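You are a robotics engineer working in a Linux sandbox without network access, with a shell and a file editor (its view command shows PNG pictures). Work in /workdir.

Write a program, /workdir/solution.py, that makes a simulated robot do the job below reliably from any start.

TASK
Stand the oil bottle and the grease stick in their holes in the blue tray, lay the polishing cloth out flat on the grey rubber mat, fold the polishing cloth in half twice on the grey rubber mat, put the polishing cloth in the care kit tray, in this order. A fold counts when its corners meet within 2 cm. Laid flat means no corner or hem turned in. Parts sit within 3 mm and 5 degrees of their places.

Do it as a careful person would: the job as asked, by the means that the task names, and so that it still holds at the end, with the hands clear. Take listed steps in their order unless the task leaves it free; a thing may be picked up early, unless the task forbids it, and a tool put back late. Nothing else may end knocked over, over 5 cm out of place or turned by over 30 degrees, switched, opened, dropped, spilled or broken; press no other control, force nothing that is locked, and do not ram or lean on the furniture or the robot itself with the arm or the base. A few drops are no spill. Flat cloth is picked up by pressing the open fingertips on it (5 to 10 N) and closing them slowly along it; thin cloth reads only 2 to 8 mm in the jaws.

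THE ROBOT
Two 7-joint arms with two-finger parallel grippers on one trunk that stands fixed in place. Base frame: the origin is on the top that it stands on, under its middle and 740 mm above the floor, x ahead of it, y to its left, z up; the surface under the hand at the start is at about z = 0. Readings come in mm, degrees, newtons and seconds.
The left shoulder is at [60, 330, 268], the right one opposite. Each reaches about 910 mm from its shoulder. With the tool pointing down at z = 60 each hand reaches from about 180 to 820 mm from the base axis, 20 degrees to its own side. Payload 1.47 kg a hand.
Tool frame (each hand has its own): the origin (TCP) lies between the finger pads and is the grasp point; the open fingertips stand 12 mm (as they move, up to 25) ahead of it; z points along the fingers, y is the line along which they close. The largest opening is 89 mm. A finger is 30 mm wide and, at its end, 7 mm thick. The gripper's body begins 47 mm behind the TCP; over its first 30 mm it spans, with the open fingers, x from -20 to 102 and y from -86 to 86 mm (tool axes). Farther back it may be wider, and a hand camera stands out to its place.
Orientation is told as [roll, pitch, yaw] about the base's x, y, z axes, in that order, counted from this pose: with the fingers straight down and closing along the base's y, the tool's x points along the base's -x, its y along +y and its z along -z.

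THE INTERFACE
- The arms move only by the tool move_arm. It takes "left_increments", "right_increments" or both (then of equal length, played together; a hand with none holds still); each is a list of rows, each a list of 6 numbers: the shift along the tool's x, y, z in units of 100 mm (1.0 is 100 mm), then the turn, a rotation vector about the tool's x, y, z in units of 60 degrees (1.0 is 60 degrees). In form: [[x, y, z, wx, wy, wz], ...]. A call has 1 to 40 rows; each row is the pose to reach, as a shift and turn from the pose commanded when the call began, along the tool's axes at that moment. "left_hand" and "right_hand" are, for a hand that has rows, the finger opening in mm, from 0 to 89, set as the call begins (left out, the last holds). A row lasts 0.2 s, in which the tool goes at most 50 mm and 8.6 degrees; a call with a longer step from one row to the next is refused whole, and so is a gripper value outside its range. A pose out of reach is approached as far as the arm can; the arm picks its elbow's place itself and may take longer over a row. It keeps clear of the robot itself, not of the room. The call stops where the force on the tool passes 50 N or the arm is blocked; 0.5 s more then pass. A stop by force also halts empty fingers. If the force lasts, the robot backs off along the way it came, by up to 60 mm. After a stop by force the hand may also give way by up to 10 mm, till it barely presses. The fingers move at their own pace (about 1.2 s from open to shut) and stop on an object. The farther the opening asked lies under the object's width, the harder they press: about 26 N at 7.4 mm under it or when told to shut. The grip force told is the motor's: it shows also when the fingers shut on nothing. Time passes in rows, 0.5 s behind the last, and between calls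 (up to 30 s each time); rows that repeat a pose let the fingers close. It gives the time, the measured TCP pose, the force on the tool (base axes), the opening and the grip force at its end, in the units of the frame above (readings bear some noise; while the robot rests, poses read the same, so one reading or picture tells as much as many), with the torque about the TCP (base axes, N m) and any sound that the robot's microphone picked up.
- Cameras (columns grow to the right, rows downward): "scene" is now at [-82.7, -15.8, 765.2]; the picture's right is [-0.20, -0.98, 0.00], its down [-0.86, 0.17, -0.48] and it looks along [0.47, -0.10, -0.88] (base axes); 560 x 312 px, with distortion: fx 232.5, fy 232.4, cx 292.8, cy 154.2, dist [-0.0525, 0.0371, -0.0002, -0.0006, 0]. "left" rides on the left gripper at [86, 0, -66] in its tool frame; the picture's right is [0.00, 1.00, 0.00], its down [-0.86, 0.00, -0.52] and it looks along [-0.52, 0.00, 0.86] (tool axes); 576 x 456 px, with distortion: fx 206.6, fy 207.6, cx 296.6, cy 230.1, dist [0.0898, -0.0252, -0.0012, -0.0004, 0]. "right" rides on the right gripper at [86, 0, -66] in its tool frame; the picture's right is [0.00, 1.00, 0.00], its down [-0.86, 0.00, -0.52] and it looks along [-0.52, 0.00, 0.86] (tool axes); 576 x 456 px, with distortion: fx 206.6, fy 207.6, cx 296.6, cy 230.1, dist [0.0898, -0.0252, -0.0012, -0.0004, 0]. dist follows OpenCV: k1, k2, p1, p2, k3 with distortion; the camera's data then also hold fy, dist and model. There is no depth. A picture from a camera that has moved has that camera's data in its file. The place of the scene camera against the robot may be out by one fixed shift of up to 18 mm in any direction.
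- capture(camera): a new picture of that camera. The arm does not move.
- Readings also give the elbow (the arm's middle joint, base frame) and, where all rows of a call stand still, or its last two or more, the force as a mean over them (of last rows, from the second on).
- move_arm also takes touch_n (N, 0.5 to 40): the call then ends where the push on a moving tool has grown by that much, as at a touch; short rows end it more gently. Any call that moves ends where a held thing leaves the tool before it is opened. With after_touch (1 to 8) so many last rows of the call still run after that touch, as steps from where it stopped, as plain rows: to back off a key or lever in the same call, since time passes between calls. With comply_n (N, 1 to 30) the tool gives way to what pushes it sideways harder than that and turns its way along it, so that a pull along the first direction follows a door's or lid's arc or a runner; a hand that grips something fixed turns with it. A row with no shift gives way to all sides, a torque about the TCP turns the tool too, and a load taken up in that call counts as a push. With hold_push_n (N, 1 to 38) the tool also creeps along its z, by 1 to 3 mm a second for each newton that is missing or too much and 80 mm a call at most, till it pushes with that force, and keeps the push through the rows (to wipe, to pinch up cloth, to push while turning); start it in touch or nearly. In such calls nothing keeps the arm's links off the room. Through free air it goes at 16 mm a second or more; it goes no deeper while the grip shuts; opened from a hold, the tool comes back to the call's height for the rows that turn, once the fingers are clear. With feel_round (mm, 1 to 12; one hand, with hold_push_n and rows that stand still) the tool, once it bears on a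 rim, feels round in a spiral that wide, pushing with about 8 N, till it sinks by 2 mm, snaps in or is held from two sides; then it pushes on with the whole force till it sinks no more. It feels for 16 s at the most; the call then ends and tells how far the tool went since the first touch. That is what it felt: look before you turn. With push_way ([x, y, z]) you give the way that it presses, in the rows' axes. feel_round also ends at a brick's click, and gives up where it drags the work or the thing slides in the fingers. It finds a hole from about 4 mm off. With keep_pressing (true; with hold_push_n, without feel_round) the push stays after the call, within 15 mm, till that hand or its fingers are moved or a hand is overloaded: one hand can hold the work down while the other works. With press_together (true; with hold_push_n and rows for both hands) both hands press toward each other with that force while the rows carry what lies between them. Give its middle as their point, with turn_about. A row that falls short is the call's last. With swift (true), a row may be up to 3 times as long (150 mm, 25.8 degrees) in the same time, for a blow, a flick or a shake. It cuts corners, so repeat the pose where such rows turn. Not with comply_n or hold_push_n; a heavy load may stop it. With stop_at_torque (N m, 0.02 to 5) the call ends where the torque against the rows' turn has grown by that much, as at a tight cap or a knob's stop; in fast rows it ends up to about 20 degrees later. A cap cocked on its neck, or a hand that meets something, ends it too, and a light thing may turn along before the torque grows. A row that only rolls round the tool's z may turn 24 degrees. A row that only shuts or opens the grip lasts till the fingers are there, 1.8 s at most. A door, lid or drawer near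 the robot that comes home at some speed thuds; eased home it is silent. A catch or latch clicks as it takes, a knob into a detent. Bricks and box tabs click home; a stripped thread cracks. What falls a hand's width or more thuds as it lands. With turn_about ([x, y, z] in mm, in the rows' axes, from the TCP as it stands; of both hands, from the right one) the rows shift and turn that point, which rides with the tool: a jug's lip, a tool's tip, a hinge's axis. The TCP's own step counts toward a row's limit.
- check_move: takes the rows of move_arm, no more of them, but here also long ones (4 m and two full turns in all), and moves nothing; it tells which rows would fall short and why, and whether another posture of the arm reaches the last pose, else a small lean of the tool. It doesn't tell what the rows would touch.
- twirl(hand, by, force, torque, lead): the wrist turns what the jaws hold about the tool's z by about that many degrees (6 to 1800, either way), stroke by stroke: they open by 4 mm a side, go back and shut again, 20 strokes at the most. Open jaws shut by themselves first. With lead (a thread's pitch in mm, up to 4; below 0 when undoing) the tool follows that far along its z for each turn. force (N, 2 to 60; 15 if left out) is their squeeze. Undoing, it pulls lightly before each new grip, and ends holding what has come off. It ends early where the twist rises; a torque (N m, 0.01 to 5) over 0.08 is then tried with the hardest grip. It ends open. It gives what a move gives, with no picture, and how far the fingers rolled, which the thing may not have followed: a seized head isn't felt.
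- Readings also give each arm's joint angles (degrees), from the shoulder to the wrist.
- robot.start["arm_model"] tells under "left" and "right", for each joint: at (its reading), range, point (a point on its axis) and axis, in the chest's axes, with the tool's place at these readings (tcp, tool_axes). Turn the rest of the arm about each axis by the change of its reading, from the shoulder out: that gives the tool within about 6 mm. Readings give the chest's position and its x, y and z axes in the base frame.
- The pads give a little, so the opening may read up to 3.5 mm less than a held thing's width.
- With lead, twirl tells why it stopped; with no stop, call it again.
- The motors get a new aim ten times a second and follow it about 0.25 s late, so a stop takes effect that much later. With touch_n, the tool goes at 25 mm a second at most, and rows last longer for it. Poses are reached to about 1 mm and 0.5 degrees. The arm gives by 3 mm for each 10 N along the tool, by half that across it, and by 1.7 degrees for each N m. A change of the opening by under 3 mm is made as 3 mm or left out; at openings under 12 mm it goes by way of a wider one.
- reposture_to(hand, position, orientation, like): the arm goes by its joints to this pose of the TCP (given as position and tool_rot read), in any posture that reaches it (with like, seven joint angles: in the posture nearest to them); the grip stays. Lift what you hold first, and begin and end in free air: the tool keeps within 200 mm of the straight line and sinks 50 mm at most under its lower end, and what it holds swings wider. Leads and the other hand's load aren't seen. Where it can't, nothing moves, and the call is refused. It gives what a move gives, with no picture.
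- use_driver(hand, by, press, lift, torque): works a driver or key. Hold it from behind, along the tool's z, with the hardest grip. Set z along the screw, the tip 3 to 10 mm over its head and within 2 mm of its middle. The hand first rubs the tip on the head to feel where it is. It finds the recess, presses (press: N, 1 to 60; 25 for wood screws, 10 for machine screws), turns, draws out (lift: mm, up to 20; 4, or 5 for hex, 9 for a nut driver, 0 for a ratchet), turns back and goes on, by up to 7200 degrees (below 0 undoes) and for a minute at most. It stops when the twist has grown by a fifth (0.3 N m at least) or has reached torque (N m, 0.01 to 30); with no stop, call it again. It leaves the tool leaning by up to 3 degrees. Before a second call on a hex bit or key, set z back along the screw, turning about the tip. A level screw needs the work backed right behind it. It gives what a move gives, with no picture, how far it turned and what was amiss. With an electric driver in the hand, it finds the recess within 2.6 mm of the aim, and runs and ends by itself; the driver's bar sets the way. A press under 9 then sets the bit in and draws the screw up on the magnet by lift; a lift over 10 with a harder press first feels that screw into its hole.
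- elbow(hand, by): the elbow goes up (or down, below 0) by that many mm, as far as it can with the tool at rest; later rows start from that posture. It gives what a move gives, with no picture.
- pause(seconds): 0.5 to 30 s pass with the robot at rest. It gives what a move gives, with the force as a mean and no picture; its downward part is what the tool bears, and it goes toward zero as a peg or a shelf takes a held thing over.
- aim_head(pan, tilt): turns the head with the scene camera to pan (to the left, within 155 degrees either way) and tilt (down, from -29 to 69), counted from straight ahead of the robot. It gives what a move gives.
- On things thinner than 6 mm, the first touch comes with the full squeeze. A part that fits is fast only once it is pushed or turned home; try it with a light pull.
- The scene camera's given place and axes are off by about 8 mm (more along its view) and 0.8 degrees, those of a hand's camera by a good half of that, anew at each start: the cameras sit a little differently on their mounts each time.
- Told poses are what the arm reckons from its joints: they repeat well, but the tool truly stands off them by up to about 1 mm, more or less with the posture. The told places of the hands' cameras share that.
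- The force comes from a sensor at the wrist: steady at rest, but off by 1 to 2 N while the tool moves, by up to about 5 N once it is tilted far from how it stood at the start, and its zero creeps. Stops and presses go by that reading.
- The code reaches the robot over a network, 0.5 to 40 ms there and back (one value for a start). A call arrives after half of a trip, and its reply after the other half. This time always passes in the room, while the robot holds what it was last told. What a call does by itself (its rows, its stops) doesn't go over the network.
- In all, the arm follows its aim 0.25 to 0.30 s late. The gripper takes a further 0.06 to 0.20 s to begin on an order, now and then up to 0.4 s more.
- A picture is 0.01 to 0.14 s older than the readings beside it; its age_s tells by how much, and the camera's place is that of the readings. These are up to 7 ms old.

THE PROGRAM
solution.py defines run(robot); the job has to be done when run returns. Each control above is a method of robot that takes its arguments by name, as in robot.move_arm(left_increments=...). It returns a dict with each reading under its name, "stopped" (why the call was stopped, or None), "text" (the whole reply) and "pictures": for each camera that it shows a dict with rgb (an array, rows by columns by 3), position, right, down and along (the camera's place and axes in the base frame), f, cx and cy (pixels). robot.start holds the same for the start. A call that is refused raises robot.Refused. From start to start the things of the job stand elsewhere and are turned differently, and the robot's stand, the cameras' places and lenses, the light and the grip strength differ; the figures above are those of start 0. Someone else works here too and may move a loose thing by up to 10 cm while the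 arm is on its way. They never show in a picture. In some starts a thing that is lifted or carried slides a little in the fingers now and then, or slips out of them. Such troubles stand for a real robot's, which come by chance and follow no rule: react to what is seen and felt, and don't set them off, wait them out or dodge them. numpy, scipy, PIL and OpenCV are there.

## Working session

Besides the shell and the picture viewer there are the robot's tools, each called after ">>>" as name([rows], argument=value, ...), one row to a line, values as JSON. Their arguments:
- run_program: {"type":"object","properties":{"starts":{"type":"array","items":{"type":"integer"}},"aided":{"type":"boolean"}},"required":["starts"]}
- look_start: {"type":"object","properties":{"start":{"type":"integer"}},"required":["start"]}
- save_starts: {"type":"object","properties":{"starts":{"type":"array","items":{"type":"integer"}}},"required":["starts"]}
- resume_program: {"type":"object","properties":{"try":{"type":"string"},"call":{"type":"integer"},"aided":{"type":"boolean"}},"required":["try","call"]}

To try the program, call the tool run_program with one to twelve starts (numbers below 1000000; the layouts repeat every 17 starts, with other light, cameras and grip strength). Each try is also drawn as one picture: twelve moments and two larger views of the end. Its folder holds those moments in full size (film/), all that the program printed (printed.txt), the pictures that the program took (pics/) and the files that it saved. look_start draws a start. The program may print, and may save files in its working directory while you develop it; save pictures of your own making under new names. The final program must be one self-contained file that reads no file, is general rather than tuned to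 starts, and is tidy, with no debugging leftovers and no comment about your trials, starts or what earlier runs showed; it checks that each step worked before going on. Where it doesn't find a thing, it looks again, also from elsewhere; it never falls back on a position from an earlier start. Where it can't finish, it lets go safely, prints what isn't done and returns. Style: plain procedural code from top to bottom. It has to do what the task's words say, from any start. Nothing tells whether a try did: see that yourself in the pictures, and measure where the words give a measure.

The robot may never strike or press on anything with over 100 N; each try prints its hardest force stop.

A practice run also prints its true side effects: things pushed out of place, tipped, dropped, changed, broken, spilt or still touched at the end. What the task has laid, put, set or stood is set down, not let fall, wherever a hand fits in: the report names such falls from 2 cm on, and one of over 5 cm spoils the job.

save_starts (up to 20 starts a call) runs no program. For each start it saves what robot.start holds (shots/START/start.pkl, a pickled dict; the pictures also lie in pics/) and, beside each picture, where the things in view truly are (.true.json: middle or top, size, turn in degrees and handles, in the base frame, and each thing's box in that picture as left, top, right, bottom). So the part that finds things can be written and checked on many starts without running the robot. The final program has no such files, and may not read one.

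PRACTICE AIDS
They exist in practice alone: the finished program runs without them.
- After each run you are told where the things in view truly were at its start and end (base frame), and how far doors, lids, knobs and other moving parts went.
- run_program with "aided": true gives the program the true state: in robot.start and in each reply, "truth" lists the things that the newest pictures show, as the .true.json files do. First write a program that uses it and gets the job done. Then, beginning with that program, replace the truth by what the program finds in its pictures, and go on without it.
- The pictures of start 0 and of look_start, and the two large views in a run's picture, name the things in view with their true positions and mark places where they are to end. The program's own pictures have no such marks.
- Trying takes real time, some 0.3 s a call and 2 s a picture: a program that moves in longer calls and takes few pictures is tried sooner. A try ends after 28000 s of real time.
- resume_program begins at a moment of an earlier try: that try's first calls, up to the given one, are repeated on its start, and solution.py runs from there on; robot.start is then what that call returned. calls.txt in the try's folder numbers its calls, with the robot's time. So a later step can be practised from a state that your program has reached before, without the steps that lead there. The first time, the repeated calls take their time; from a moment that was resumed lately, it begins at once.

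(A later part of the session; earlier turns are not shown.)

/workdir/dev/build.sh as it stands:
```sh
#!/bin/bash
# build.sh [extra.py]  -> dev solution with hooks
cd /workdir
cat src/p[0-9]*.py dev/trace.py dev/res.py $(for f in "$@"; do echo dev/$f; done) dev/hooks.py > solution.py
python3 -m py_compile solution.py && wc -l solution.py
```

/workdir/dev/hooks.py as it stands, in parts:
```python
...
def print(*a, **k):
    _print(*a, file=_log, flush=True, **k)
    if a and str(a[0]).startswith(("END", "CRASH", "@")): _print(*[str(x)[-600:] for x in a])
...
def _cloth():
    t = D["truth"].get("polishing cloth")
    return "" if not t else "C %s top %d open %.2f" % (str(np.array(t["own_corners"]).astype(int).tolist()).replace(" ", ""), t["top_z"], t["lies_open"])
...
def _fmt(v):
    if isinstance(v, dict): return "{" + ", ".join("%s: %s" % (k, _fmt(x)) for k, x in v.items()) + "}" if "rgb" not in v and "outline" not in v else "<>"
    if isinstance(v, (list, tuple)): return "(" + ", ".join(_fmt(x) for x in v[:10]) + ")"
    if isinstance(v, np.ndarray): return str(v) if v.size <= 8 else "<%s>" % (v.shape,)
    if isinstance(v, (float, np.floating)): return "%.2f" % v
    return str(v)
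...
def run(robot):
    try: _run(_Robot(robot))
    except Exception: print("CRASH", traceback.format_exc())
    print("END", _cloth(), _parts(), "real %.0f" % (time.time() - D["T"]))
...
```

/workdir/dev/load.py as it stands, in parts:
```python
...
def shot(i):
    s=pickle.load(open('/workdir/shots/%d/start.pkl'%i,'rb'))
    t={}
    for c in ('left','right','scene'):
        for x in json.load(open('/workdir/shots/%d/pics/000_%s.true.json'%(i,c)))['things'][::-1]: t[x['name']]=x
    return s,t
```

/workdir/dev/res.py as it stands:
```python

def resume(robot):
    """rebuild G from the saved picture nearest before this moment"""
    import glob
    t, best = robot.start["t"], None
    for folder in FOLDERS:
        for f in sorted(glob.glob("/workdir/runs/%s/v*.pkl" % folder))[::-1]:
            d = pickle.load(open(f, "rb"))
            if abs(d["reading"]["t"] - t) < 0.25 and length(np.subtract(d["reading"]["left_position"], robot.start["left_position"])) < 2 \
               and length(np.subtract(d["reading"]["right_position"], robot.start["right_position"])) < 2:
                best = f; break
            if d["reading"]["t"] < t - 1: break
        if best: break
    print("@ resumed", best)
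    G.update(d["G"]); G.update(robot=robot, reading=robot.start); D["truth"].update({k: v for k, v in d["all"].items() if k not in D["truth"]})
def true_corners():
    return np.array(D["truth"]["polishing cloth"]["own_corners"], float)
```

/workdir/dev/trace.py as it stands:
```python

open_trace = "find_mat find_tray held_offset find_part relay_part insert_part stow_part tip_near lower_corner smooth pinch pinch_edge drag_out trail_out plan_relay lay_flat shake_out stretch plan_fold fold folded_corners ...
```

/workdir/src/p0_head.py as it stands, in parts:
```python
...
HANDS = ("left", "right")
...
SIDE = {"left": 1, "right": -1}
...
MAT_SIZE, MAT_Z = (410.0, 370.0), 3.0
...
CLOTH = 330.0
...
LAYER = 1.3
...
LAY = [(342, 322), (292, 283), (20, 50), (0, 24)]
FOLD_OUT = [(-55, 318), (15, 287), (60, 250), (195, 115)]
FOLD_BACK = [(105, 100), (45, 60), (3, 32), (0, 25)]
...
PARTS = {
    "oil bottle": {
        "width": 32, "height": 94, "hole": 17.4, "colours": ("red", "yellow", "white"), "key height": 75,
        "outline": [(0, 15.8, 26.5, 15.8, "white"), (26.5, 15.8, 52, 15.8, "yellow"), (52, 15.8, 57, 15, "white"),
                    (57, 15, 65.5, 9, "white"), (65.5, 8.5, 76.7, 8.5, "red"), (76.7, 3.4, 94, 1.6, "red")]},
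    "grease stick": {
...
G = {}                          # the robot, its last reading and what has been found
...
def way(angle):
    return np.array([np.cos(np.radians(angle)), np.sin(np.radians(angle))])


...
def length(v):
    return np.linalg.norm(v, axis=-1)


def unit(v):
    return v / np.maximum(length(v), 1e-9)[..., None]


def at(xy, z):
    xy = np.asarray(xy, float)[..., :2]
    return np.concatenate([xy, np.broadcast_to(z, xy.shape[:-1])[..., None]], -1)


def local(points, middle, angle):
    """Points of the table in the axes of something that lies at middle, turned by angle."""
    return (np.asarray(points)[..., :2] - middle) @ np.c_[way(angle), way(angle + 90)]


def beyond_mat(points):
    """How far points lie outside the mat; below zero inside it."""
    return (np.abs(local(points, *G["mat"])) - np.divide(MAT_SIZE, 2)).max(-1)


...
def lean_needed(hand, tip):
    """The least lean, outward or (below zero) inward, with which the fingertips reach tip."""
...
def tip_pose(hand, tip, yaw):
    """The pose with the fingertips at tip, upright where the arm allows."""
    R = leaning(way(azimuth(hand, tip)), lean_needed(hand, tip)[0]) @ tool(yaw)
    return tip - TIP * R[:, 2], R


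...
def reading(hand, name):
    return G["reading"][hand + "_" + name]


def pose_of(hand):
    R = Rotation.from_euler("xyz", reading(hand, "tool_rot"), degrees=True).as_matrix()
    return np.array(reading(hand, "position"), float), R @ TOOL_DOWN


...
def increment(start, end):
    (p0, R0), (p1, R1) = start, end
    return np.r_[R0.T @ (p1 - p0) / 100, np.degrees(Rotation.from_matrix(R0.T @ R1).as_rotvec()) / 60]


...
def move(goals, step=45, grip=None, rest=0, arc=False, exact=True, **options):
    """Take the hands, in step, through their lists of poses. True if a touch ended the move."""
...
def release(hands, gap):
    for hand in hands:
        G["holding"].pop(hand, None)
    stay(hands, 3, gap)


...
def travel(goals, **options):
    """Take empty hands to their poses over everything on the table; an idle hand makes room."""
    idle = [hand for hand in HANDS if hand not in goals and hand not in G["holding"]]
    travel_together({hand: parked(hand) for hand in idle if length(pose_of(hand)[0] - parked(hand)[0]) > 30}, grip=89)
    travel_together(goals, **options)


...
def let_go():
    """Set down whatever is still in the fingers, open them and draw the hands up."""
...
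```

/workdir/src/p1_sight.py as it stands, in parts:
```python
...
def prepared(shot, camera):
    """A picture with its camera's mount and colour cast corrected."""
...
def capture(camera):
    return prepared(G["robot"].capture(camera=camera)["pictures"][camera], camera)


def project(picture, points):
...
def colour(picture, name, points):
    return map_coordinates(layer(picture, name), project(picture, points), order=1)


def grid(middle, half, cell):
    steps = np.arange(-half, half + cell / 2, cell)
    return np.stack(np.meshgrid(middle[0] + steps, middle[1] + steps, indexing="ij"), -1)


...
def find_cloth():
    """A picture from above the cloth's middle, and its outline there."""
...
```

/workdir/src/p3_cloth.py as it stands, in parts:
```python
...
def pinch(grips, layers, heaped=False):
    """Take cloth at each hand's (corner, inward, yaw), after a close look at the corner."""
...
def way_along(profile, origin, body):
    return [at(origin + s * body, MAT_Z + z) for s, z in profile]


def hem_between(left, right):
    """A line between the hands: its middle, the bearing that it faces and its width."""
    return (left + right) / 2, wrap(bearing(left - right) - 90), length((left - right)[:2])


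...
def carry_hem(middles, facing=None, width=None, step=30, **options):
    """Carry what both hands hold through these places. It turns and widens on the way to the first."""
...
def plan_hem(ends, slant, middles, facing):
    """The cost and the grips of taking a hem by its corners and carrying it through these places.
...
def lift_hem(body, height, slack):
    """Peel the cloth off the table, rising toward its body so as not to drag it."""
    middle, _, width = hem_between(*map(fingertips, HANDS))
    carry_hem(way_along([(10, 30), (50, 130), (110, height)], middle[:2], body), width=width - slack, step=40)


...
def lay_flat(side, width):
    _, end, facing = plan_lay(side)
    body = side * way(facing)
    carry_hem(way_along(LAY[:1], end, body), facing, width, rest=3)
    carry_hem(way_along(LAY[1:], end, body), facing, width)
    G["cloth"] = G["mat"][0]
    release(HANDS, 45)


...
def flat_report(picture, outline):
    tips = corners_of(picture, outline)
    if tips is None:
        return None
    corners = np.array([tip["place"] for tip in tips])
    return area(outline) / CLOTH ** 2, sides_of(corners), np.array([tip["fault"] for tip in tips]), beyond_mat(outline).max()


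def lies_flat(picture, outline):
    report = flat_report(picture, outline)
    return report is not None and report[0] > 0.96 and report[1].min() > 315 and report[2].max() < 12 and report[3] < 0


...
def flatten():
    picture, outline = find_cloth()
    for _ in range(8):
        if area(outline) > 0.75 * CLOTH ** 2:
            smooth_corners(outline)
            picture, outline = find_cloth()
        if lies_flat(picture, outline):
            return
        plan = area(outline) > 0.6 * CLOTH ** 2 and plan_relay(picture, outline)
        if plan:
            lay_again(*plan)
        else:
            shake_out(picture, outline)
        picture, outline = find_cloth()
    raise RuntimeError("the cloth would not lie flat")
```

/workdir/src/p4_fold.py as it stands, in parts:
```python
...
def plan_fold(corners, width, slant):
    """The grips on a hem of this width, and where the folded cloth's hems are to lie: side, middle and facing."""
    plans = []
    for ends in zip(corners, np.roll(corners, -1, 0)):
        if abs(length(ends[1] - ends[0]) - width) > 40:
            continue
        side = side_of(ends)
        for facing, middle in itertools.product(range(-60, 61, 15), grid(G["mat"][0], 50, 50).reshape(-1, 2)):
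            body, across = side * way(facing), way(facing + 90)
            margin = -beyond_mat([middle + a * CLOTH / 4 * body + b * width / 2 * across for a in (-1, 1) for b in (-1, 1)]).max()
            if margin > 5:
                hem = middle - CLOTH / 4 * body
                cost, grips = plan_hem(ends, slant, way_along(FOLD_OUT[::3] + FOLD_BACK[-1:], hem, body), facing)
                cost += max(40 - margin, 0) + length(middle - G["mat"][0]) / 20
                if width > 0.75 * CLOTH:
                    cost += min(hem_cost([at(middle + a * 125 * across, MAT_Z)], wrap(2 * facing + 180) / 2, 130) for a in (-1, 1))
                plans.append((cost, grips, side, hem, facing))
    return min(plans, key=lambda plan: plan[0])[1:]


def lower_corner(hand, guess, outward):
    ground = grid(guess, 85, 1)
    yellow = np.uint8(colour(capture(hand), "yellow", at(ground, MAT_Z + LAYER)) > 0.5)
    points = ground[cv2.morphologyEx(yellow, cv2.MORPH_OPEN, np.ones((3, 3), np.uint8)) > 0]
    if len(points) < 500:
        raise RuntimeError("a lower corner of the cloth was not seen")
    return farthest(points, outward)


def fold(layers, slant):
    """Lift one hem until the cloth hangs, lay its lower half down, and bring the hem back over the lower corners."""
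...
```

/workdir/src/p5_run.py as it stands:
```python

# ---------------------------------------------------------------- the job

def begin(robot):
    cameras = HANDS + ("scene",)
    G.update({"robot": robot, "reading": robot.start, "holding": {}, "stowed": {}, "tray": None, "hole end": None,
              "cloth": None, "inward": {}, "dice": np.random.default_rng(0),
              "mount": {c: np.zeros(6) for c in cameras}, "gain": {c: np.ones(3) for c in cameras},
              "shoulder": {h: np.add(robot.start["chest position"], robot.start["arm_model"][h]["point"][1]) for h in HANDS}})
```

```bash
cd /workdir; grep -h "FOLD1\|FOLD2\|STOWED" runs/042_start*/log.txt | cut -c1-150; for d in runs/042_start*; do echo $d; grep -h "lower_corner\b.*->" $d/log.txt | cut -c1-110 | head -4; done
cat > dev/z1.py <<'EOF'
FOLDERS = ["042_start0", "042_start11"]
def rel(points, side):
    m, f, _ = hem_between(*map(fingertips, HANDS))
    return np.c_[local(points, m[:2], f) * (side, 1), np.asarray(points)[:, 2]]
def run(robot):
    resume(robot); G["inward"] = {}
    picture, outline = find_cloth()
    c = true_corners()
    order = np.argsort(c[:, :2] @ way(45)); held, low = order[:2], order[2:]
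    low = sorted(low, key=lambda k: -c[k, 1])
    ends = c[sorted(held, key=lambda k: -c[k, 1]), :2]
    side, facing = 1, 45; body = way(45); hem = G["mat"][0] - 70 * body
    _, grips = plan_hem(ends, 45, way_along(FOLD_OUT[::3], hem, body), facing)
    pinch(grips, 1)
    lift_hem(body, 318, 2)
    V = {"A": ([(-55, 318), (15, 287), (60, 250), (195, 115)], 30, {}),
         "B": ([(-150, 320), (15, 283), (60, 250), (195, 115)], 30, {}),
         "D": ([(-130, 330), (30, 275), (195, 115)], 110, {"swift": True}),
         "E": ([(-150, 320), (15, 283), (60, 250), (195, 115)], 30, {"shake": True}),
         "F": ([(-150, 320), (-90, 287), (-40, 250), (60, 160), (195, 115)], 30, {})}
    for n, name in enumerate("ABDEFABDEF"):
        prof, step, opt = V[name]; opt = dict(opt)
        carry_hem(way_along(prof[:1], hem, body), facing, rest=3)
        if opt.pop("shake", 0):
            print("@  before shake", _fmt(rel(true_corners()[low], side).round()))
            s = prof[0][0]
            carry_hem(way_along([(s, 420), (s, 330), (s, 420), (s, 330), (s, 420), (s, 330), (s, 320)], hem, body), facing, step=140, swift=True, rest=4)
        hang = rel(true_corners()[low], side)
        if n < 4: capture("scene")
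        carry_hem(way_along(prof[1:], hem, body), facing, step=step, rest=1, **opt)
        t = true_corners()[low]
        out = {hand: SIDE[hand] * way(facing + 90) for hand in HANDS}
        seen = [lower_corner(hand, t[k, :2], unit(out[hand] - body)) for k, hand in enumerate(HANDS)]
        print("@", name, "hang", str(hang.astype(int).tolist()), "laid", str(rel(t, side).astype(int).tolist()), "seen-true", str((local(np.array(seen) - t[:, :2], (0, 0), facing)).astype(int).tolist()))
        # reset: hang, lay the natural way, peel
        carry_hem(way_along([(120, 330), (170, 330)], hem, body), facing, rest=2)
        carry_hem(way_along([(70, 283), (-90, 130)], hem, body), facing, rest=1)
        print("@    natural", str(rel(true_corners()[low], side).astype(int).tolist()))
        carry_hem(way_along([(-30, 318)], hem, body), facing, step=40)
EOF
dev/build.sh z1.py
```

```text
FOLD1 C [[391,-111,4],[422,-131,7],[644,57,4],[621,95,4]] top 40 open 0.43
FOLD1 C [[474,-141,16],[438,-135,4],[646,117,4],[635,118,6]] top 23 open 0.52
FOLD1 C [[420,-149,4],[408,-146,4],[634,99,6],[625,88,17]] top 20 open 0.51
FOLD2 C [[436,-53,13],[440,-23,7],[434,-50,4],[456,-56,4]] top 32 open 0.26
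STOWED C [[774,109,5],[764,119,6],[772,113,5],[798,130,5]] top 34 open 0.25
runs/042_start0
runs/042_start1
runs/042_start11
runs/042_start13
runs/042_start14
runs/042_start2
runs/042_start4
runs/042_start9
1581 solution.py
```

>>> resume_program(try="042_start0", call=217, aided=true)

```text
start 0: the program ran to its end; ended at 580 s after 88 calls; force stops 0; side effects: ck cloth is still touched; picture: runs/049_start0/film.png
truly, at the start (base frame, mm): rail oil bottle middle [362.0, -334.0, 47.0], turned -113.0 degrees; grease stick middle [228.0, -424.0, 32.0], turned -62.0 degrees; polishing cloth middle [166.0, -133.0, 21.0], its own corners [[68.0, -195.0, 1.0], [131.0, -88.0, 1.0], [266.0, -163.0, 1.0], [211.0, -272.0, 1.0]], 29% lying open; grey rubber mat top [491.0, 4.0, 3.0], turned 45.0 degrees; care kit tray top [767.0, 223.0, 4.0], turned 45.0 degrees
truly, at the end (base frame, mm): rail oil bottle middle [617.0, 277.0, 53.0], turned -34.0 degrees; grease stick middle [713.0, 374.0, 38.0], turned 55.0 degrees; polishing cloth middle [437.0, -57.0, 188.0], its own corners [[554.0, -173.0, 25.0], [338.0, 65.0, 40.0], [322.0, 29.0, 322.0], [529.0, -166.0, 331.0]], 17% lying open; grey rubber mat top [491.0, 4.0, 3.0], turned 45.0 degrees; care kit tray top [768.0, 223.0, 4.0], turned 45.0 degrees
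@ resumed /workdir/runs/042_start0/v042_r_look_at_cloth-find_cloth-folde.pkl
@ A hang [[49, 147, 41], [39, -163, 24]] laid [[-155, 139, 4], [-194, -168, 4]] seen-true [[-26, 0], [-57, -64]]
@    natural [[186, 143, 17], [223, -167, 4]]
@ B hang [[43, 149, 45], [33, -166, 26]] laid [[-178, 139, 4], [-219, -167, 4]] seen-true [[-32, -17], [-43, -67]]
@    natural [[208, 146, 15], [226, -168, 4]]
@ D hang [[41, 153, 52], [43, -166, 37]] laid [[-212, 140, 4], [-230, -169, 4]] seen-true [[-18, -15], [-59, -61]]
@    natural [[211, 147, 18], [221, -166, 4]]
@  before shake [[  40.  154.   41.]
 [  53. -167.   26.]]
@ E hang [[28, 152, 41], [30, -168, 26]] laid [[-192, 140, 4], [-221, -168, 4]] seen-true [[-24, -14], [-43, -64]]
@    natural [[212, 146, 14], [225, -169, 4]]
@ F hang [[31, 152, 42], [29, -166, 25]] laid [[-224, 151, 10], [-238, -167, 4]] seen-true [[-3, -9], [-55, -66]]
@    natural [[209, 148, 20], [225, -166, 4]]
@ A hang [[33, 152, 40], [27, -167, 25]] laid [[-179, 148, 4], [-212, -169, 4]] seen-true [[-25, -19], [-53, -65]]
@    natural [[210, 147, 18], [226, -167, 4]]
@ B hang [[31, 151, 42], [25, -168, 26]] laid [[-194, 147, 4], [-226, -168, 4]] seen-true [[-27, -18], [-34, -68]]
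@    natural [[208, 145, 16], [219, -169, 4]]
@ D hang [[36, 153, 52], [29, -166, 36]] laid [[-211, 142, 8], [-223, -170, 4]] seen-true [[-11, -14], [-43, -65]]
@    natural [[210, 146, 15], [221, -168, 4]]
@  before shake [[  31.  152.   41.]
 [  25. -169.   27.]]
@ E hang [[22, 151, 41], [16, -168, 27]] laid [[-192, 150, 4], [-227, -166, 4]] seen-true [[-25, -19], [-37, -68]]
@    natural [[207, 145, 20], [225, -170, 4]]
@ F hang [[25, 153, 41], [21, -166, 25]] laid [[-222, 147, 10], [-232, -170, 4]] seen-true [[-2, -8], [-35, -66]]
@    natural [[207, 145, 14], [226, -170, 4]]
END C [[553,-174,25],[337,63,40],[322,29,322],[529,-166,331]] top 343 open 0.17 r [617 277  53] t0 g [713 374  38] t0 real 775
```

```bash
cd /workdir; ls runs/049_start0/*.pkl | head -14; python3 - <<'EOF'
import pickle,glob,cv2,numpy as np
fs=sorted(glob.glob('runs/049_start0/v*.pkl'))
sc=[f for f in fs if '_s_' in f][:2]
lo=[f for f in fs if 'lower' in f]
ims=[]
for f in sc:
    d=pickle.load(open(f,'rb')); im=d['pic']['rgb'][...,::-1]; ims.append(cv2.resize(im[40:250,130:410],(576,456),interpolation=cv2.INTER_CUBIC))
for f in [lo[0],lo[1],lo[8],lo[9]]:
    d=pickle.load(open(f,'rb')); ims.append(d['pic']['rgb'][...,::-1])
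cv2.imwrite('tmp/a.png',np.vstack([np.hstack(ims[k:k+2]) for k in (0,2,4)]))
EOF
```

```text
runs/049_start0/v001_r_look_at_cloth-find_cloth.pkl
runs/049_start0/v002_l_pinch.pkl
runs/049_start0/v003_r_pinch.pkl
runs/049_start0/v004_s_.pkl
runs/049_start0/v005_l_lower_corner.pkl
runs/049_start0/v006_r_lower_corner.pkl
runs/049_start0/v007_s_.pkl
runs/049_start0/v008_l_lower_corner.pkl
runs/049_start0/v009_r_lower_corner.pkl
runs/049_start0/v010_s_.pkl
runs/049_start0/v011_l_lower_corner.pkl
runs/049_start0/v012_r_lower_corner.pkl
runs/049_start0/v013_s_.pkl
runs/049_start0/v014_l_lower_corner.pkl
```

View /workdir/tmp/a.png

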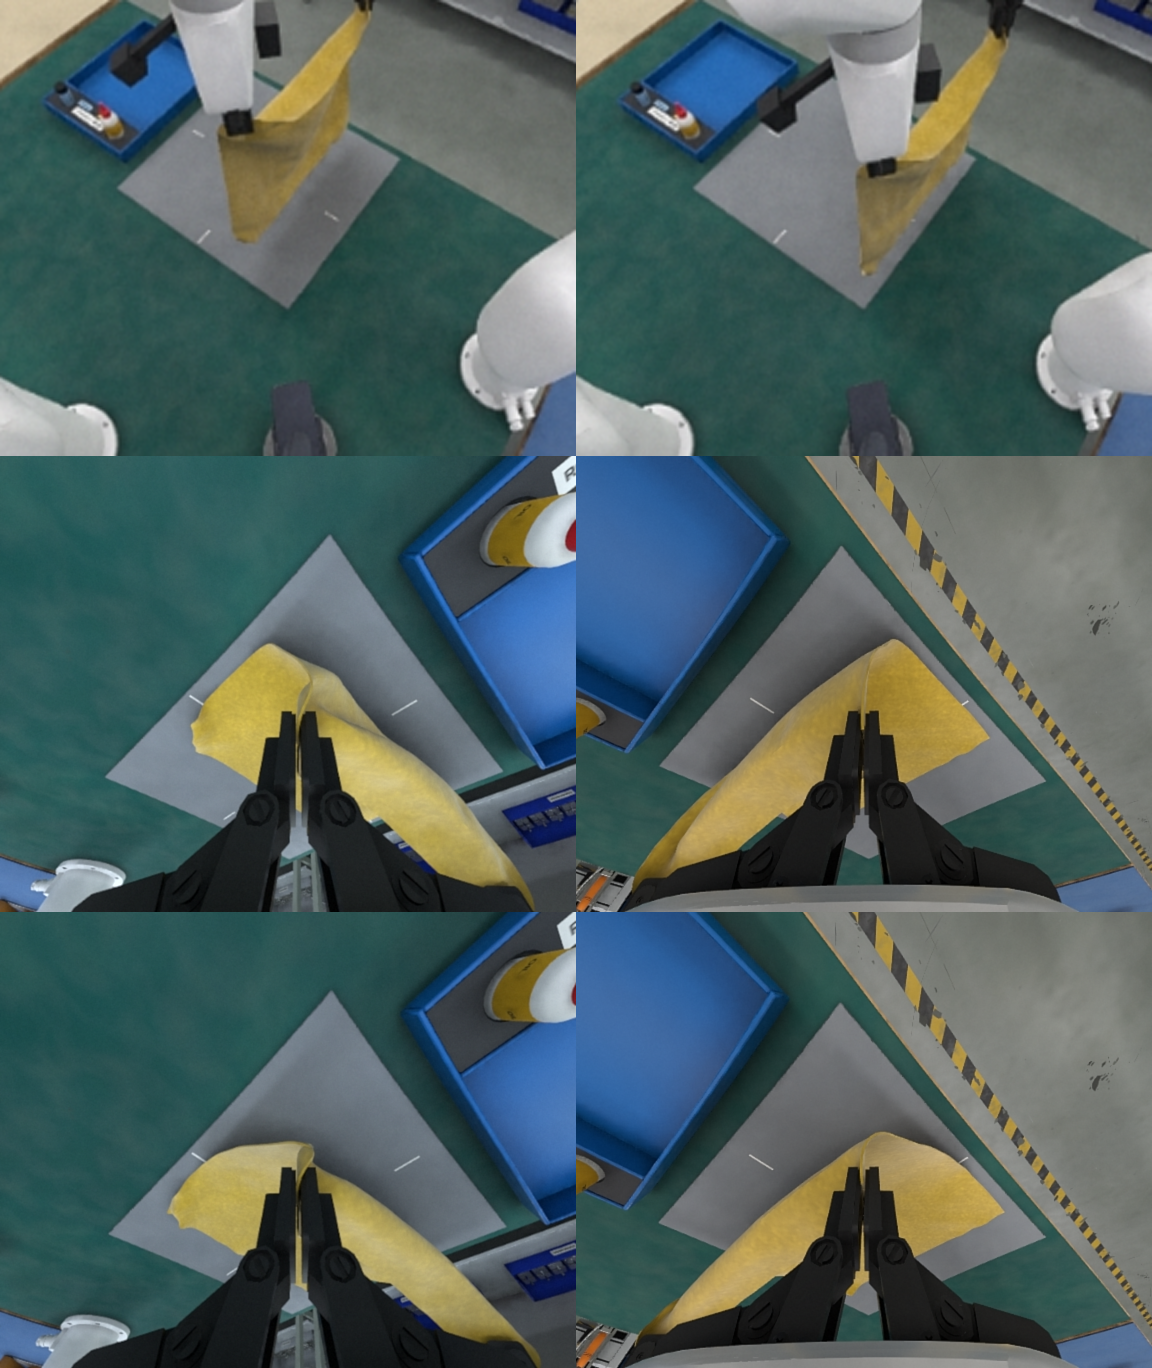

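```bash
cd /workdir
python3 - <<'EOF'
import re
def sub(f,a,b):
    s=open(f).read(); assert s.count(a)==1,(f,a,s.count(a)); open(f,'w').write(s.replace(a,b))
sub('src/p0_head.py','FOLD_OUT = [(-55, 318), (15, 287), (60, 250), (195, 115)]','FOLD_OUT = [(-140, 320), (-80, 285), (-30, 248), (70, 158), (235, 115)]')
sub('src/p4_fold.py','way_along(FOLD_OUT[::3] + FOLD_BACK[-1:], hem, body)','way_along(FOLD_OUT[::4] + FOLD_BACK[-1:], hem, body)')
sub('src/p4_fold.py','''                if width > 0.75 * CLOTH:
''','''                if width > 0.75 * CLOTH:
                    cost += 60 * (length(np.mean(ends, 0) - G["creased"]) > 100)
''')
sub('src/p4_fold.py','''    yellow = np.uint8(colour(capture(hand), "yellow", at(ground, MAT_Z + LAYER)) > 0.5)
''','''    yellow = np.uint8((colour(capture(hand), "yellow", at(ground, MAT_Z + LAYER)) > 0.5) & (beyond_mat(ground) < 10))
''')
sub('src/p3_cloth.py','''    G["cloth"] = G["mat"][0]
    release(HANDS, 45)''','''    G["cloth"], G["creased"] = G["mat"][0], end
    release(HANDS, 45)''')
open('src/p5_run.py','w').write('''

# ---------------------------------------------------------------- the job

def begin(robot):
    cameras = HANDS + ("scene",)
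    G.update({"robot": robot, "reading": robot.start, "holding": {}, "stowed": {}, "tray": None, "hole end": None,
              "cloth": None, "inward": {}, "folds": None, "creased": np.zeros(2), "dice": np.random.default_rng(0),
              "mount": {c: np.zeros(6) for c in cameras}, "gain": {c: np.ones(3) for c in cameras},
              "shoulder": {h: np.add(robot.start["chest position"], robot.start["arm_model"][h]["point"][1]) for h in HANDS}})


def see_to_cloth():
    """Go on from as many folds as the cloth is known to have."""
    if G["folds"] is None:
        flatten()
    if G["folds"] == 0:
        fold(1, 45)
    if G["folds"] == 1:
        fold(2, 25)
    stow_cloth()


def worked(tries, step, *arguments):
    for _ in range(tries):
        try:
            step(*arguments)
            return True
        except RuntimeError as trouble:
            print("Trouble:", trouble)
            let_go()
    return False


def run(robot):
    begin(robot)
    steps = [("finding the mat", 3, find_mat), *(("standing the %s in its hole" % name, 6, stow_part, name) for name in PARTS),
             ("flattening, folding and stowing the cloth", 8, see_to_cloth)]
    for k, (_, *step) in enumerate(steps):
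        if not worked(*step):
            print("Not done:", "; ".join(step[0] for step in steps[k:]))
            break
    worked(2, travel, {})
''')
sub('src/p3_cloth.py','''        if lies_flat(picture, outline):
            return
''','''        if lies_flat(picture, outline):
            G["folds"] = 0
            return
''')
EOF
cat > dev/x4.py <<'EOF'
LIMIT = 760
def pairs():
    c = true_corners(); return "pairs " + " ".join("%.0f" % v for v in sorted(length(c[i] - c[j]) for i in range(4) for j in range(i))[:6])
def _after(name, text):
    f = globals()[name]
    def _w(*a, **k):
        if G["reading"]["t"] > LIMIT and name in ("shake_out", "lay_again"): raise SystemError("time")
        out = f(*a, **k)
        print(text(*a), "t%.0f" % G["reading"]["t"], _cloth(), pairs())
        return out
    globals()[name] = _w
_after("shake_out", lambda *a: "# shaken")
_after("lay_again", lambda *a: "# relaid")
_after("lies_flat", lambda p, o: "# FLAT? " + _fmt(flat_report(p, o)))
_after("fold", lambda n, s: "# FOLD%d" % n)
_after("stow_cloth", lambda: "# STOWED")
_stow = stow_cloth
def stow_cloth():
    _stow(); find_cloth()
EOF
sed -i 's/    except Exception: print("CRASH", traceback.format_exc())/    except SystemError: print("@ out of time")\n    except Exception: print("CRASH", traceback.format_exc())/' dev/hooks.py
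cat tmp/t4.py; cat dev/mock.py | head -80
```

```text
exec(open('/workdir/dev/mock.py').read())
for f in ('runs/039_start4','runs/039_start2'):
    Mock(f); M.update(cloth=rect(np.array([200,-150]),10,220,200),taut=[350,350]+[280]*20); M['verbose']=False
    T=time.time()
    flatten(); print(flat_report(*find_cloth()), time.time()-T)
    grips,side=plan_relay(*find_cloth()); print(grips,side)
    fold(1,45); fold(2,25); print(G['loose'],time.time()-T); stow_cloth()
# offline smoke test: kinematic robot, flat-shaded pictures, scripted cloth polygon in M["cloth"]
exec(open('/workdir/dev/load.py').read())
M = {"verbose": False}
class Mock:
    class Refused(Exception): pass
    def __init__(s, folder):
        d = pickle.load(open(sorted(glob.glob(folder + '/v*.pkl'))[-1], 'rb'))
        s.start = shot(0)[0]; begin(s); G.update(d['G']); G['robot'] = s; G['holding'] = {}
        G['mount'] = {c: np.zeros(6) for c in G['mount']}; G['gain'] = {c: np.ones(3) for c in G['gain']}
        G['stowed'] = {n: hole_of(n) for n in PARTS}; s.r = dict(s.start, stopped=None); s.rays = {}
    def move_arm(s, **k):
        r = dict(s.r, stopped=None); G['reading'] = s.r
        for h in HANDS:
            rows = k.get(h + '_increments')
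            if not rows: continue
            rows = np.array(rows); assert len(rows) <= 40
            p, R = pose_of(h)
            ps = [(p, R)] + [(p + R @ x[:3] * 100, R @ turn(x[3:] * 60)) for x in rows]
            st = np.array([increment(a, b) for a, b in zip(ps, ps[1:])])
            assert length(st[:, :3]).max() < 0.5 and length(st[:, 3:]).max() * 60 < 8.6, st
            if 'touch_n' in k: ps = ps[:-1]; r['stopped'] = 'touch'
            if 'touch_n' in k and len(k.get('right_increments', [])) and len(k.get('left_increments', [])):
                ps = [(at((p[0], SIDE[h] * M['taut'].pop(0) / 2), p[2]), R)]
            p, R = ps[-1]
            if 'hold_push_n' in k: p = at(p, 28)
            over = max(overreach(h, *x) for x in ps)
            r[h + '_position'] = p; r[h + '_tool_rot'] = Rotation.from_matrix(R @ TOOL_DOWN).as_euler('xyz', degrees=True)
            r[h + '_joint angles'] = [0] * 6 + [wrist_turn(h, p, r[h + '_tool_rot'][2]) - 180]
            if h + '_hand' in k: r[h + '_finger_gap'] = max(k[h + '_hand'], M.get('gap', 4.5))
            if M['verbose'] or over > 5: print(sys._getframe(3).f_code.co_name, h[0], p.round(), r[h + '_tool_rot'].round(), 'J7 %.0f' % r[h + '_joint angles'][6], 'OVER %.0f' % over if over > 5 else '')
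        s.r = r
        return r
    def capture(s, camera):
        pic = dict(s.start['pictures'][camera])
        if camera != 'scene':
            p, R = pose_of(camera)
            pic.update(position=p + R @ [86, 0, -66], right=R[:, 1], down=R @ [-.857, 0, -.515], along=R @ [-.515, 0, .857])
        H, W = pic['rgb'].shape[:2]
        if camera not in s.rays:
            uv = np.stack(np.meshgrid(np.arange(W), np.arange(H)), -1).reshape(-1, 1, 2).astype(float)
            xy = cv2.undistortPoints(uv, np.array([[pic['f'], 0, pic['cx']], [0, pic['fy'], pic['cy']], [0, 0, 1]]), np.array(pic['dist'])).reshape(H, W, 2)
            s.rays[camera] = at(xy, 1)
        ray = s.rays[camera] @ np.array([pic['right'], pic['down'], pic['along']])
        hit = np.array(pic['position'])[:2] + ray[..., :2] * ((4 - pic['position'][2]) / np.minimum(ray[..., 2:], -1e-3))
        rgb = np.zeros((H, W, 3), np.uint8) + np.uint8([35, 85, 70])
        rgb[beyond_mat(hit) < 0] = (130, 135, 140); rgb[beyond_tray(hit) < 0] = (20, 70, 150)
        poly = np.array(M['cloth'], float); poly = poly[::1 if area(poly) > 0 else -1]
        inside = np.all([(hit - a) @ ((b - a)[::-1] * (-1, 1)) > 0 for a, b in zip(poly, np.roll(poly, -1, 0))], 0)
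        rgb[inside] = (190, 160, 40)
        return {'pictures': {camera: dict(pic, rgb=rgb)}}
def after(name, f):
    g = globals()[name]
    def w(*a, **k):
        out = g(*a, **k); f(out, *a); return out
    globals()[name] = w
def rect(middle, angle, a, b): return [middle + i * a / 2 * way(angle) + j * b / 2 * way(angle + 90) for i, j in ((1, 1), (-1, 1), (-1, -1), (1, -1))]
def _drag(out, hand):
    p = fingertips(hand)[:2]; e = unit(out - p); n = e[::-1] * (-1, 1)
    M['cloth'] = [p, p + 280 * e + 70 * n, p + 370 * e, p + 280 * e - 70 * n]
def _trail(out, w):
    l, r = (fingertips(h)[:2] for h in HANDS); M['cloth'] = [l, r, r + 290 * out[1] + 150 * unit(l - r)]
after('drag_out', _drag); after('trail_out', _trail)
after('lay_flat', lambda *a: M.update(cloth=rect(*G['mat'], 330, 330)))
def _plan(out, corners, width, slant): M['plan'] = out; M['width'] = width; print('  plan_fold', out[1:], {h: (g[0].round(), round(g[2])) for h, g in out[0].items()})
after('plan_fold', _plan)
def _lift(*a):
    if M.get('plan'):
        _, side, hem, facing = M.pop('plan'); M['cloth'] = rect(hem + side * 82.5 * way(facing), facing, 165, M['width'])
after('lift_hem', _lift)
def find_tray(): pass
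```

```bash
cd /workdir; ls -d runs/*start3; cat > dev/z2.py <<'EOF'
def run(robot):
    begin(robot); G["mat"] = (np.array([295., 200.]), 90)
    travel({})
    for y, z, yaw in ((300, 325, 135), (300, 325, 225), (300, 118, 135)):
        for x in (280, 240, 210, 185, 160, 140):
            goal = tip_pose("left", np.array([x, y, z], float), yaw)
            try:
                move({"left": [goal]}, exact=False, rest=1, grip=0)
            except RuntimeError as e: print("@", e)
            m = increment(pose_of("left"), goal)
            print("@", x, y, z, yaw, "lean", lean_needed("left", np.array([x, y, z], float))[0], "miss %.0f %.0f" % (100 * length(m[:3]), 60 * length(m[3:])), np.round(reading("left", "joint angles")).astype(int))
            if x in (185, 140): capture("scene")
        move({"left": [tip_pose("left", np.array([300, y, z], float), yaw)]}, exact=False)
EOF
dev/build.sh z2.py
```

```text
runs/036_start3
runs/037_start3
runs/038_start3
1591 solution.py
```

>>> run_program(starts=[3], aided=true)

```text
start 3: the program ran to its end; ended at 31 s after 28 calls; force stops 0; side effects: none; picture: runs/050_start3/film.png
truly, at the start (base frame, mm): rail oil bottle middle [364.0, -288.0, 47.0], turned 104.0 degrees; grease stick middle [426.0, -323.0, 32.0], turned -8.0 degrees; polishing cloth middle [202.0, -149.0, 17.0], its own corners [[175.0, -255.0, 1.0], [129.0, -136.0, 1.0], [291.0, -80.0, 1.0], [338.0, -200.0, 1.0]], 34% lying open; grey rubber mat top [295.0, 200.0, 3.0], turned 90.0 degrees; care kit tray top [335.0, 550.0, 4.0], turned 90.0 degrees; care kit tray middle [305.0, 550.0, 15.0], turned 90.0 degrees
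truly, at the end (base frame, mm): rail oil bottle middle [364.0, -288.0, 47.0], turned 104.0 degrees; grease stick middle [426.0, -323.0, 32.0], turned -8.0 degrees; polishing cloth middle [202.0, -149.0, 17.0], its own corners [[175.0, -255.0, 1.0], [129.0, -136.0, 1.0], [291.0, -80.0, 1.0], [338.0, -200.0, 1.0]], 34% lying open; grey rubber mat top [295.0, 200.0, 3.0], turned 90.0 degrees; care kit tray top [335.0, 550.0, 4.0], turned 90.0 degrees; care kit tray middle [305.0, 550.0, 15.0], turned 90.0 degrees; red tape gun middle [281.0, -764.0, 29.0], turned -170.0 degrees
@ 280 300 325 135 lean -6.0 miss 1 0 [  2 -44   4 132   2  98 -41]
@ 240 300 325 135 lean -14.0 miss 1 0 [  2 -44   4 131   2 106 -40]
@ 210 300 325 135 lean -20.0 miss 1 0 [  2 -44   6 132   2 112 -39]
@ 185 300 325 135 lean -24.0 miss 0 0 [  3 -45   6 132   2 116 -38]
@ 160 300 325 135 lean -30.0 miss 1 0 [  3 -45   8 133   2 121 -37]
@ 140 300 325 135 lean -34.0 miss 1 0 [  4 -46  10 134   1 124 -36]
@ 280 300 325 225 lean -6.0 miss 1 0 [-26 -48  20 132  12 100  34]
@ 240 300 325 225 lean -14.0 miss 1 0 [-25 -48  20 131  10 108  34]
@ 210 300 325 225 lean -20.0 miss 1 0 [-24 -48  21 131   8 114  34]
@ 185 300 325 225 lean -24.0 miss 0 0 [-25 -50  22 132   7 118  34]
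@ 160 300 325 225 lean -30.0 miss 1 0 [-24 -51  24 133   5 122  34]
@ 140 300 325 225 lean -34.0 miss 0 0 [-22 -52  26 134   3 125  35]
@ 280 300 118 135 lean -6.0 miss 1 0 [  1 -42   7 165   5  62 -42]
@ 240 300 118 135 lean -14.0 miss 1 0 [  2 -42   8 164   5  71 -40]
@ 210 300 118 135 lean -20.0 miss 1 0 [  2 -42   9 165   5  77 -39]
@ 185 300 118 135 lean -24.0 miss 1 0 [  3 -43  10 166   5  81 -37]
@ 160 300 118 135 lean -30.0 miss 0 0 [  5 -41  12 166   6  85 -35]
@ 140 300 118 135 lean -34.0 miss 0 0 [  6 -41  15 166   6  88 -32]
END C [[175,-255,1],[129,-136,1],[291,-80,1],[338,-200,1]] top 63 open 0.34 r [ 364 -288   47] t0 g [ 426 -323   32] t0 real 61
```

```bash
cd /workdir; python3 - <<'EOF'
import pickle,glob,cv2,numpy as np
fs=sorted(glob.glob('runs/050_start3/v*.pkl'))
ims=[pickle.load(open(f,'rb'))['pic']['rgb'][...,::-1] for f in fs]
cv2.imwrite('tmp/a.png',np.vstack([np.hstack(ims[k:k+2]) for k in (0,4)]))
EOF
```

```text
(no output)
```

View /workdir/tmp/a.png

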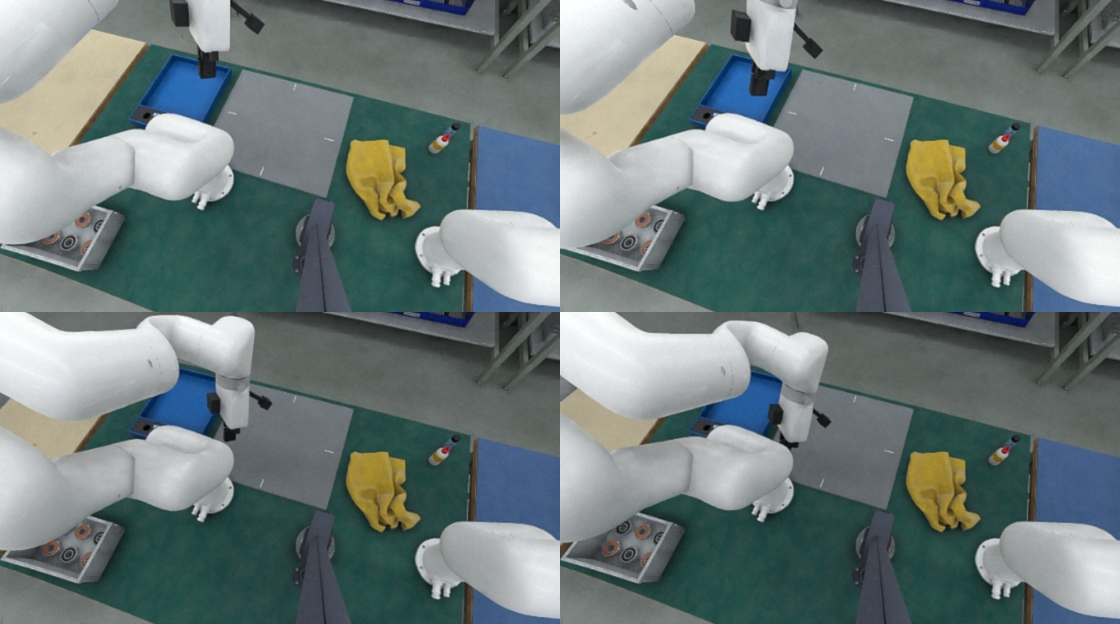

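```bash
cd /workdir; cat dev/load.py; python3 - <<'EOF'
exec(open('/workdir/dev/load.py').read())
for k in range(0,37):
    s=shot(k)[0]; print(k,[np.add(s["chest position"], s["arm_model"][h]["point"][1]).round().tolist() for h in HANDS], end=' | ' if k%2==0 else '\n')
EOF
```

```text
import pickle, json, glob, time, sys, os
for _f in sorted(glob.glob('/workdir/src/p[0-9]*.py')): exec(open(_f).read())
np.set_printoptions(precision=2, suppress=True, linewidth=200)
def fresh():
    G.update(mount={c: np.zeros(6) for c in ("left","right","scene")}, gain={c: np.ones(3) for c in ("left","right","scene")},
      shoulder={"left": np.array([60,330,268.]), "right": np.array([60,-330,268.])}, stowed={}, holding={})
fresh()
def shot(i):
    s=pickle.load(open('/workdir/shots/%d/start.pkl'%i,'rb'))
    t={}
    for c in ('left','right','scene'):
        for x in json.load(open('/workdir/shots/%d/pics/000_%s.true.json'%(i,c)))['things'][::-1]: t[x['name']]=x
    return s,t
0 [[60.0, 330.0, 268.0], [60.0, -330.0, 268.0]] | 1 [[60.0, 330.0, 268.0], [60.0, -330.0, 268.0]]
2 [[60.0, 330.0, 268.0], [60.0, -330.0, 268.0]] | 3 [[60.0, 330.0, 268.0], [60.0, -330.0, 268.0]]
4 [[60.0, 330.0, 268.0], [60.0, -330.0, 268.0]] | 5 [[60.0, 330.0, 268.0], [60.0, -330.0, 268.0]]
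6 [[60.0, 330.0, 268.0], [60.0, -330.0, 268.0]] | 7 [[60.0, 330.0, 268.0], [60.0, -330.0, 268.0]]
8 [[60.0, 330.0, 268.0], [60.0, -330.0, 268.0]] | 9 [[60.0, 330.0, 268.0], [60.0, -330.0, 268.0]]
10 [[60.0, 330.0, 268.0], [60.0, -330.0, 268.0]] | 11 [[60.0, 330.0, 268.0], [60.0, -330.0, 268.0]]
12 [[60.0, 330.0, 268.0], [60.0, -330.0, 268.0]] | 13 [[60.0, 330.0, 268.0], [60.0, -330.0, 268.0]]
14 [[60.0, 330.0, 268.0], [60.0, -330.0, 268.0]] | 15 [[60.0, 330.0, 268.0], [60.0, -330.0, 268.0]]
16 [[60.0, 330.0, 268.0], [60.0, -330.0, 268.0]] | 17 [[60.0, 330.0, 268.0], [60.0, -330.0, 268.0]]
18 [[60.0, 330.0, 268.0], [60.0, -330.0, 268.0]] | 19 [[60.0, 330.0, 268.0], [60.0, -330.0, 268.0]]
20 [[60.0, 330.0, 268.0], [60.0, -330.0, 268.0]] | 21 [[60.0, 330.0, 268.0], [60.0, -330.0, 268.0]]
22 [[60.0, 330.0, 268.0], [60.0, -330.0, 268.0]] | 23 [[60.0, 330.0, 268.0], [60.0, -330.0, 268.0]]
24 [[60.0, 330.0, 268.0], [60.0, -330.0, 268.0]] | 25 [[60.0, 330.0, 268.0], [60.0, -330.0, 268.0]]
26 [[60.0, 330.0, 268.0], [60.0, -330.0, 268.0]] | 27 [[60.0, 330.0, 268.0], [60.0, -330.0, 268.0]]
28 [[60.0, 330.0, 268.0], [60.0, -330.0, 268.0]] | 29 [[60.0, 330.0, 268.0], [60.0, -330.0, 268.0]]
30 [[60.0, 330.0, 268.0], [60.0, -330.0, 268.0]] | 31 [[60.0, 330.0, 268.0], [60.0, -330.0, 268.0]]
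32 [[60.0, 330.0, 268.0], [60.0, -330.0, 268.0]] | 33 [[60.0, 330.0, 268.0], [60.0, -330.0, 268.0]]
34 [[60.0, 330.0, 268.0], [60.0, -330.0, 268.0]] | 35 [[60.0, 330.0, 268.0], [60.0, -330.0, 268.0]]
36 [[60.0, 330.0, 268.0], [60.0, -330.0, 268.0]] | 
```

```bash
cd /workdir; python3 - <<'EOF'
exec(open('/workdir/dev/load.py').read())
s=shot(3)[0]; print(s['arm_model']['left']['point'][:3], s['arm_model']['left']['axis'][:2], s['chest position'])
ims=[]
for k in (3,0):
    s,t=shot(k); pic=prepared(s['pictures']['scene'],'scene')
    ground=grid((350,100),600,2.2); rc=project(pic,at(ground,0))
    im=np.stack([map_coordinates(pic['rgb'][...,c],rc,order=1) for c in (2,1,0)],-1).clip(0,255).astype(np.uint8).copy()
    for p in ((60,330),(60,-330),(0,0)):
        cv2.circle(im,tuple(np.int32((np.array(p)-ground[0,0])/2.2)[::-1].tolist()),int(63/2.2),(0,0,255),1)
    ims.append(im[::-1,::-1])
cv2.imwrite('tmp/a.png',np.hstack(ims))
EOF
```

```text
[[60.0, 330.0, 0.0], [60.0, 330.0, 0.0], [-55.4, 411.4, 256.7]] [[0.0, 0.0, -1.0], [0.5762, 0.8173, 0.0]] [-0.1, -0.0, 268.0]
```

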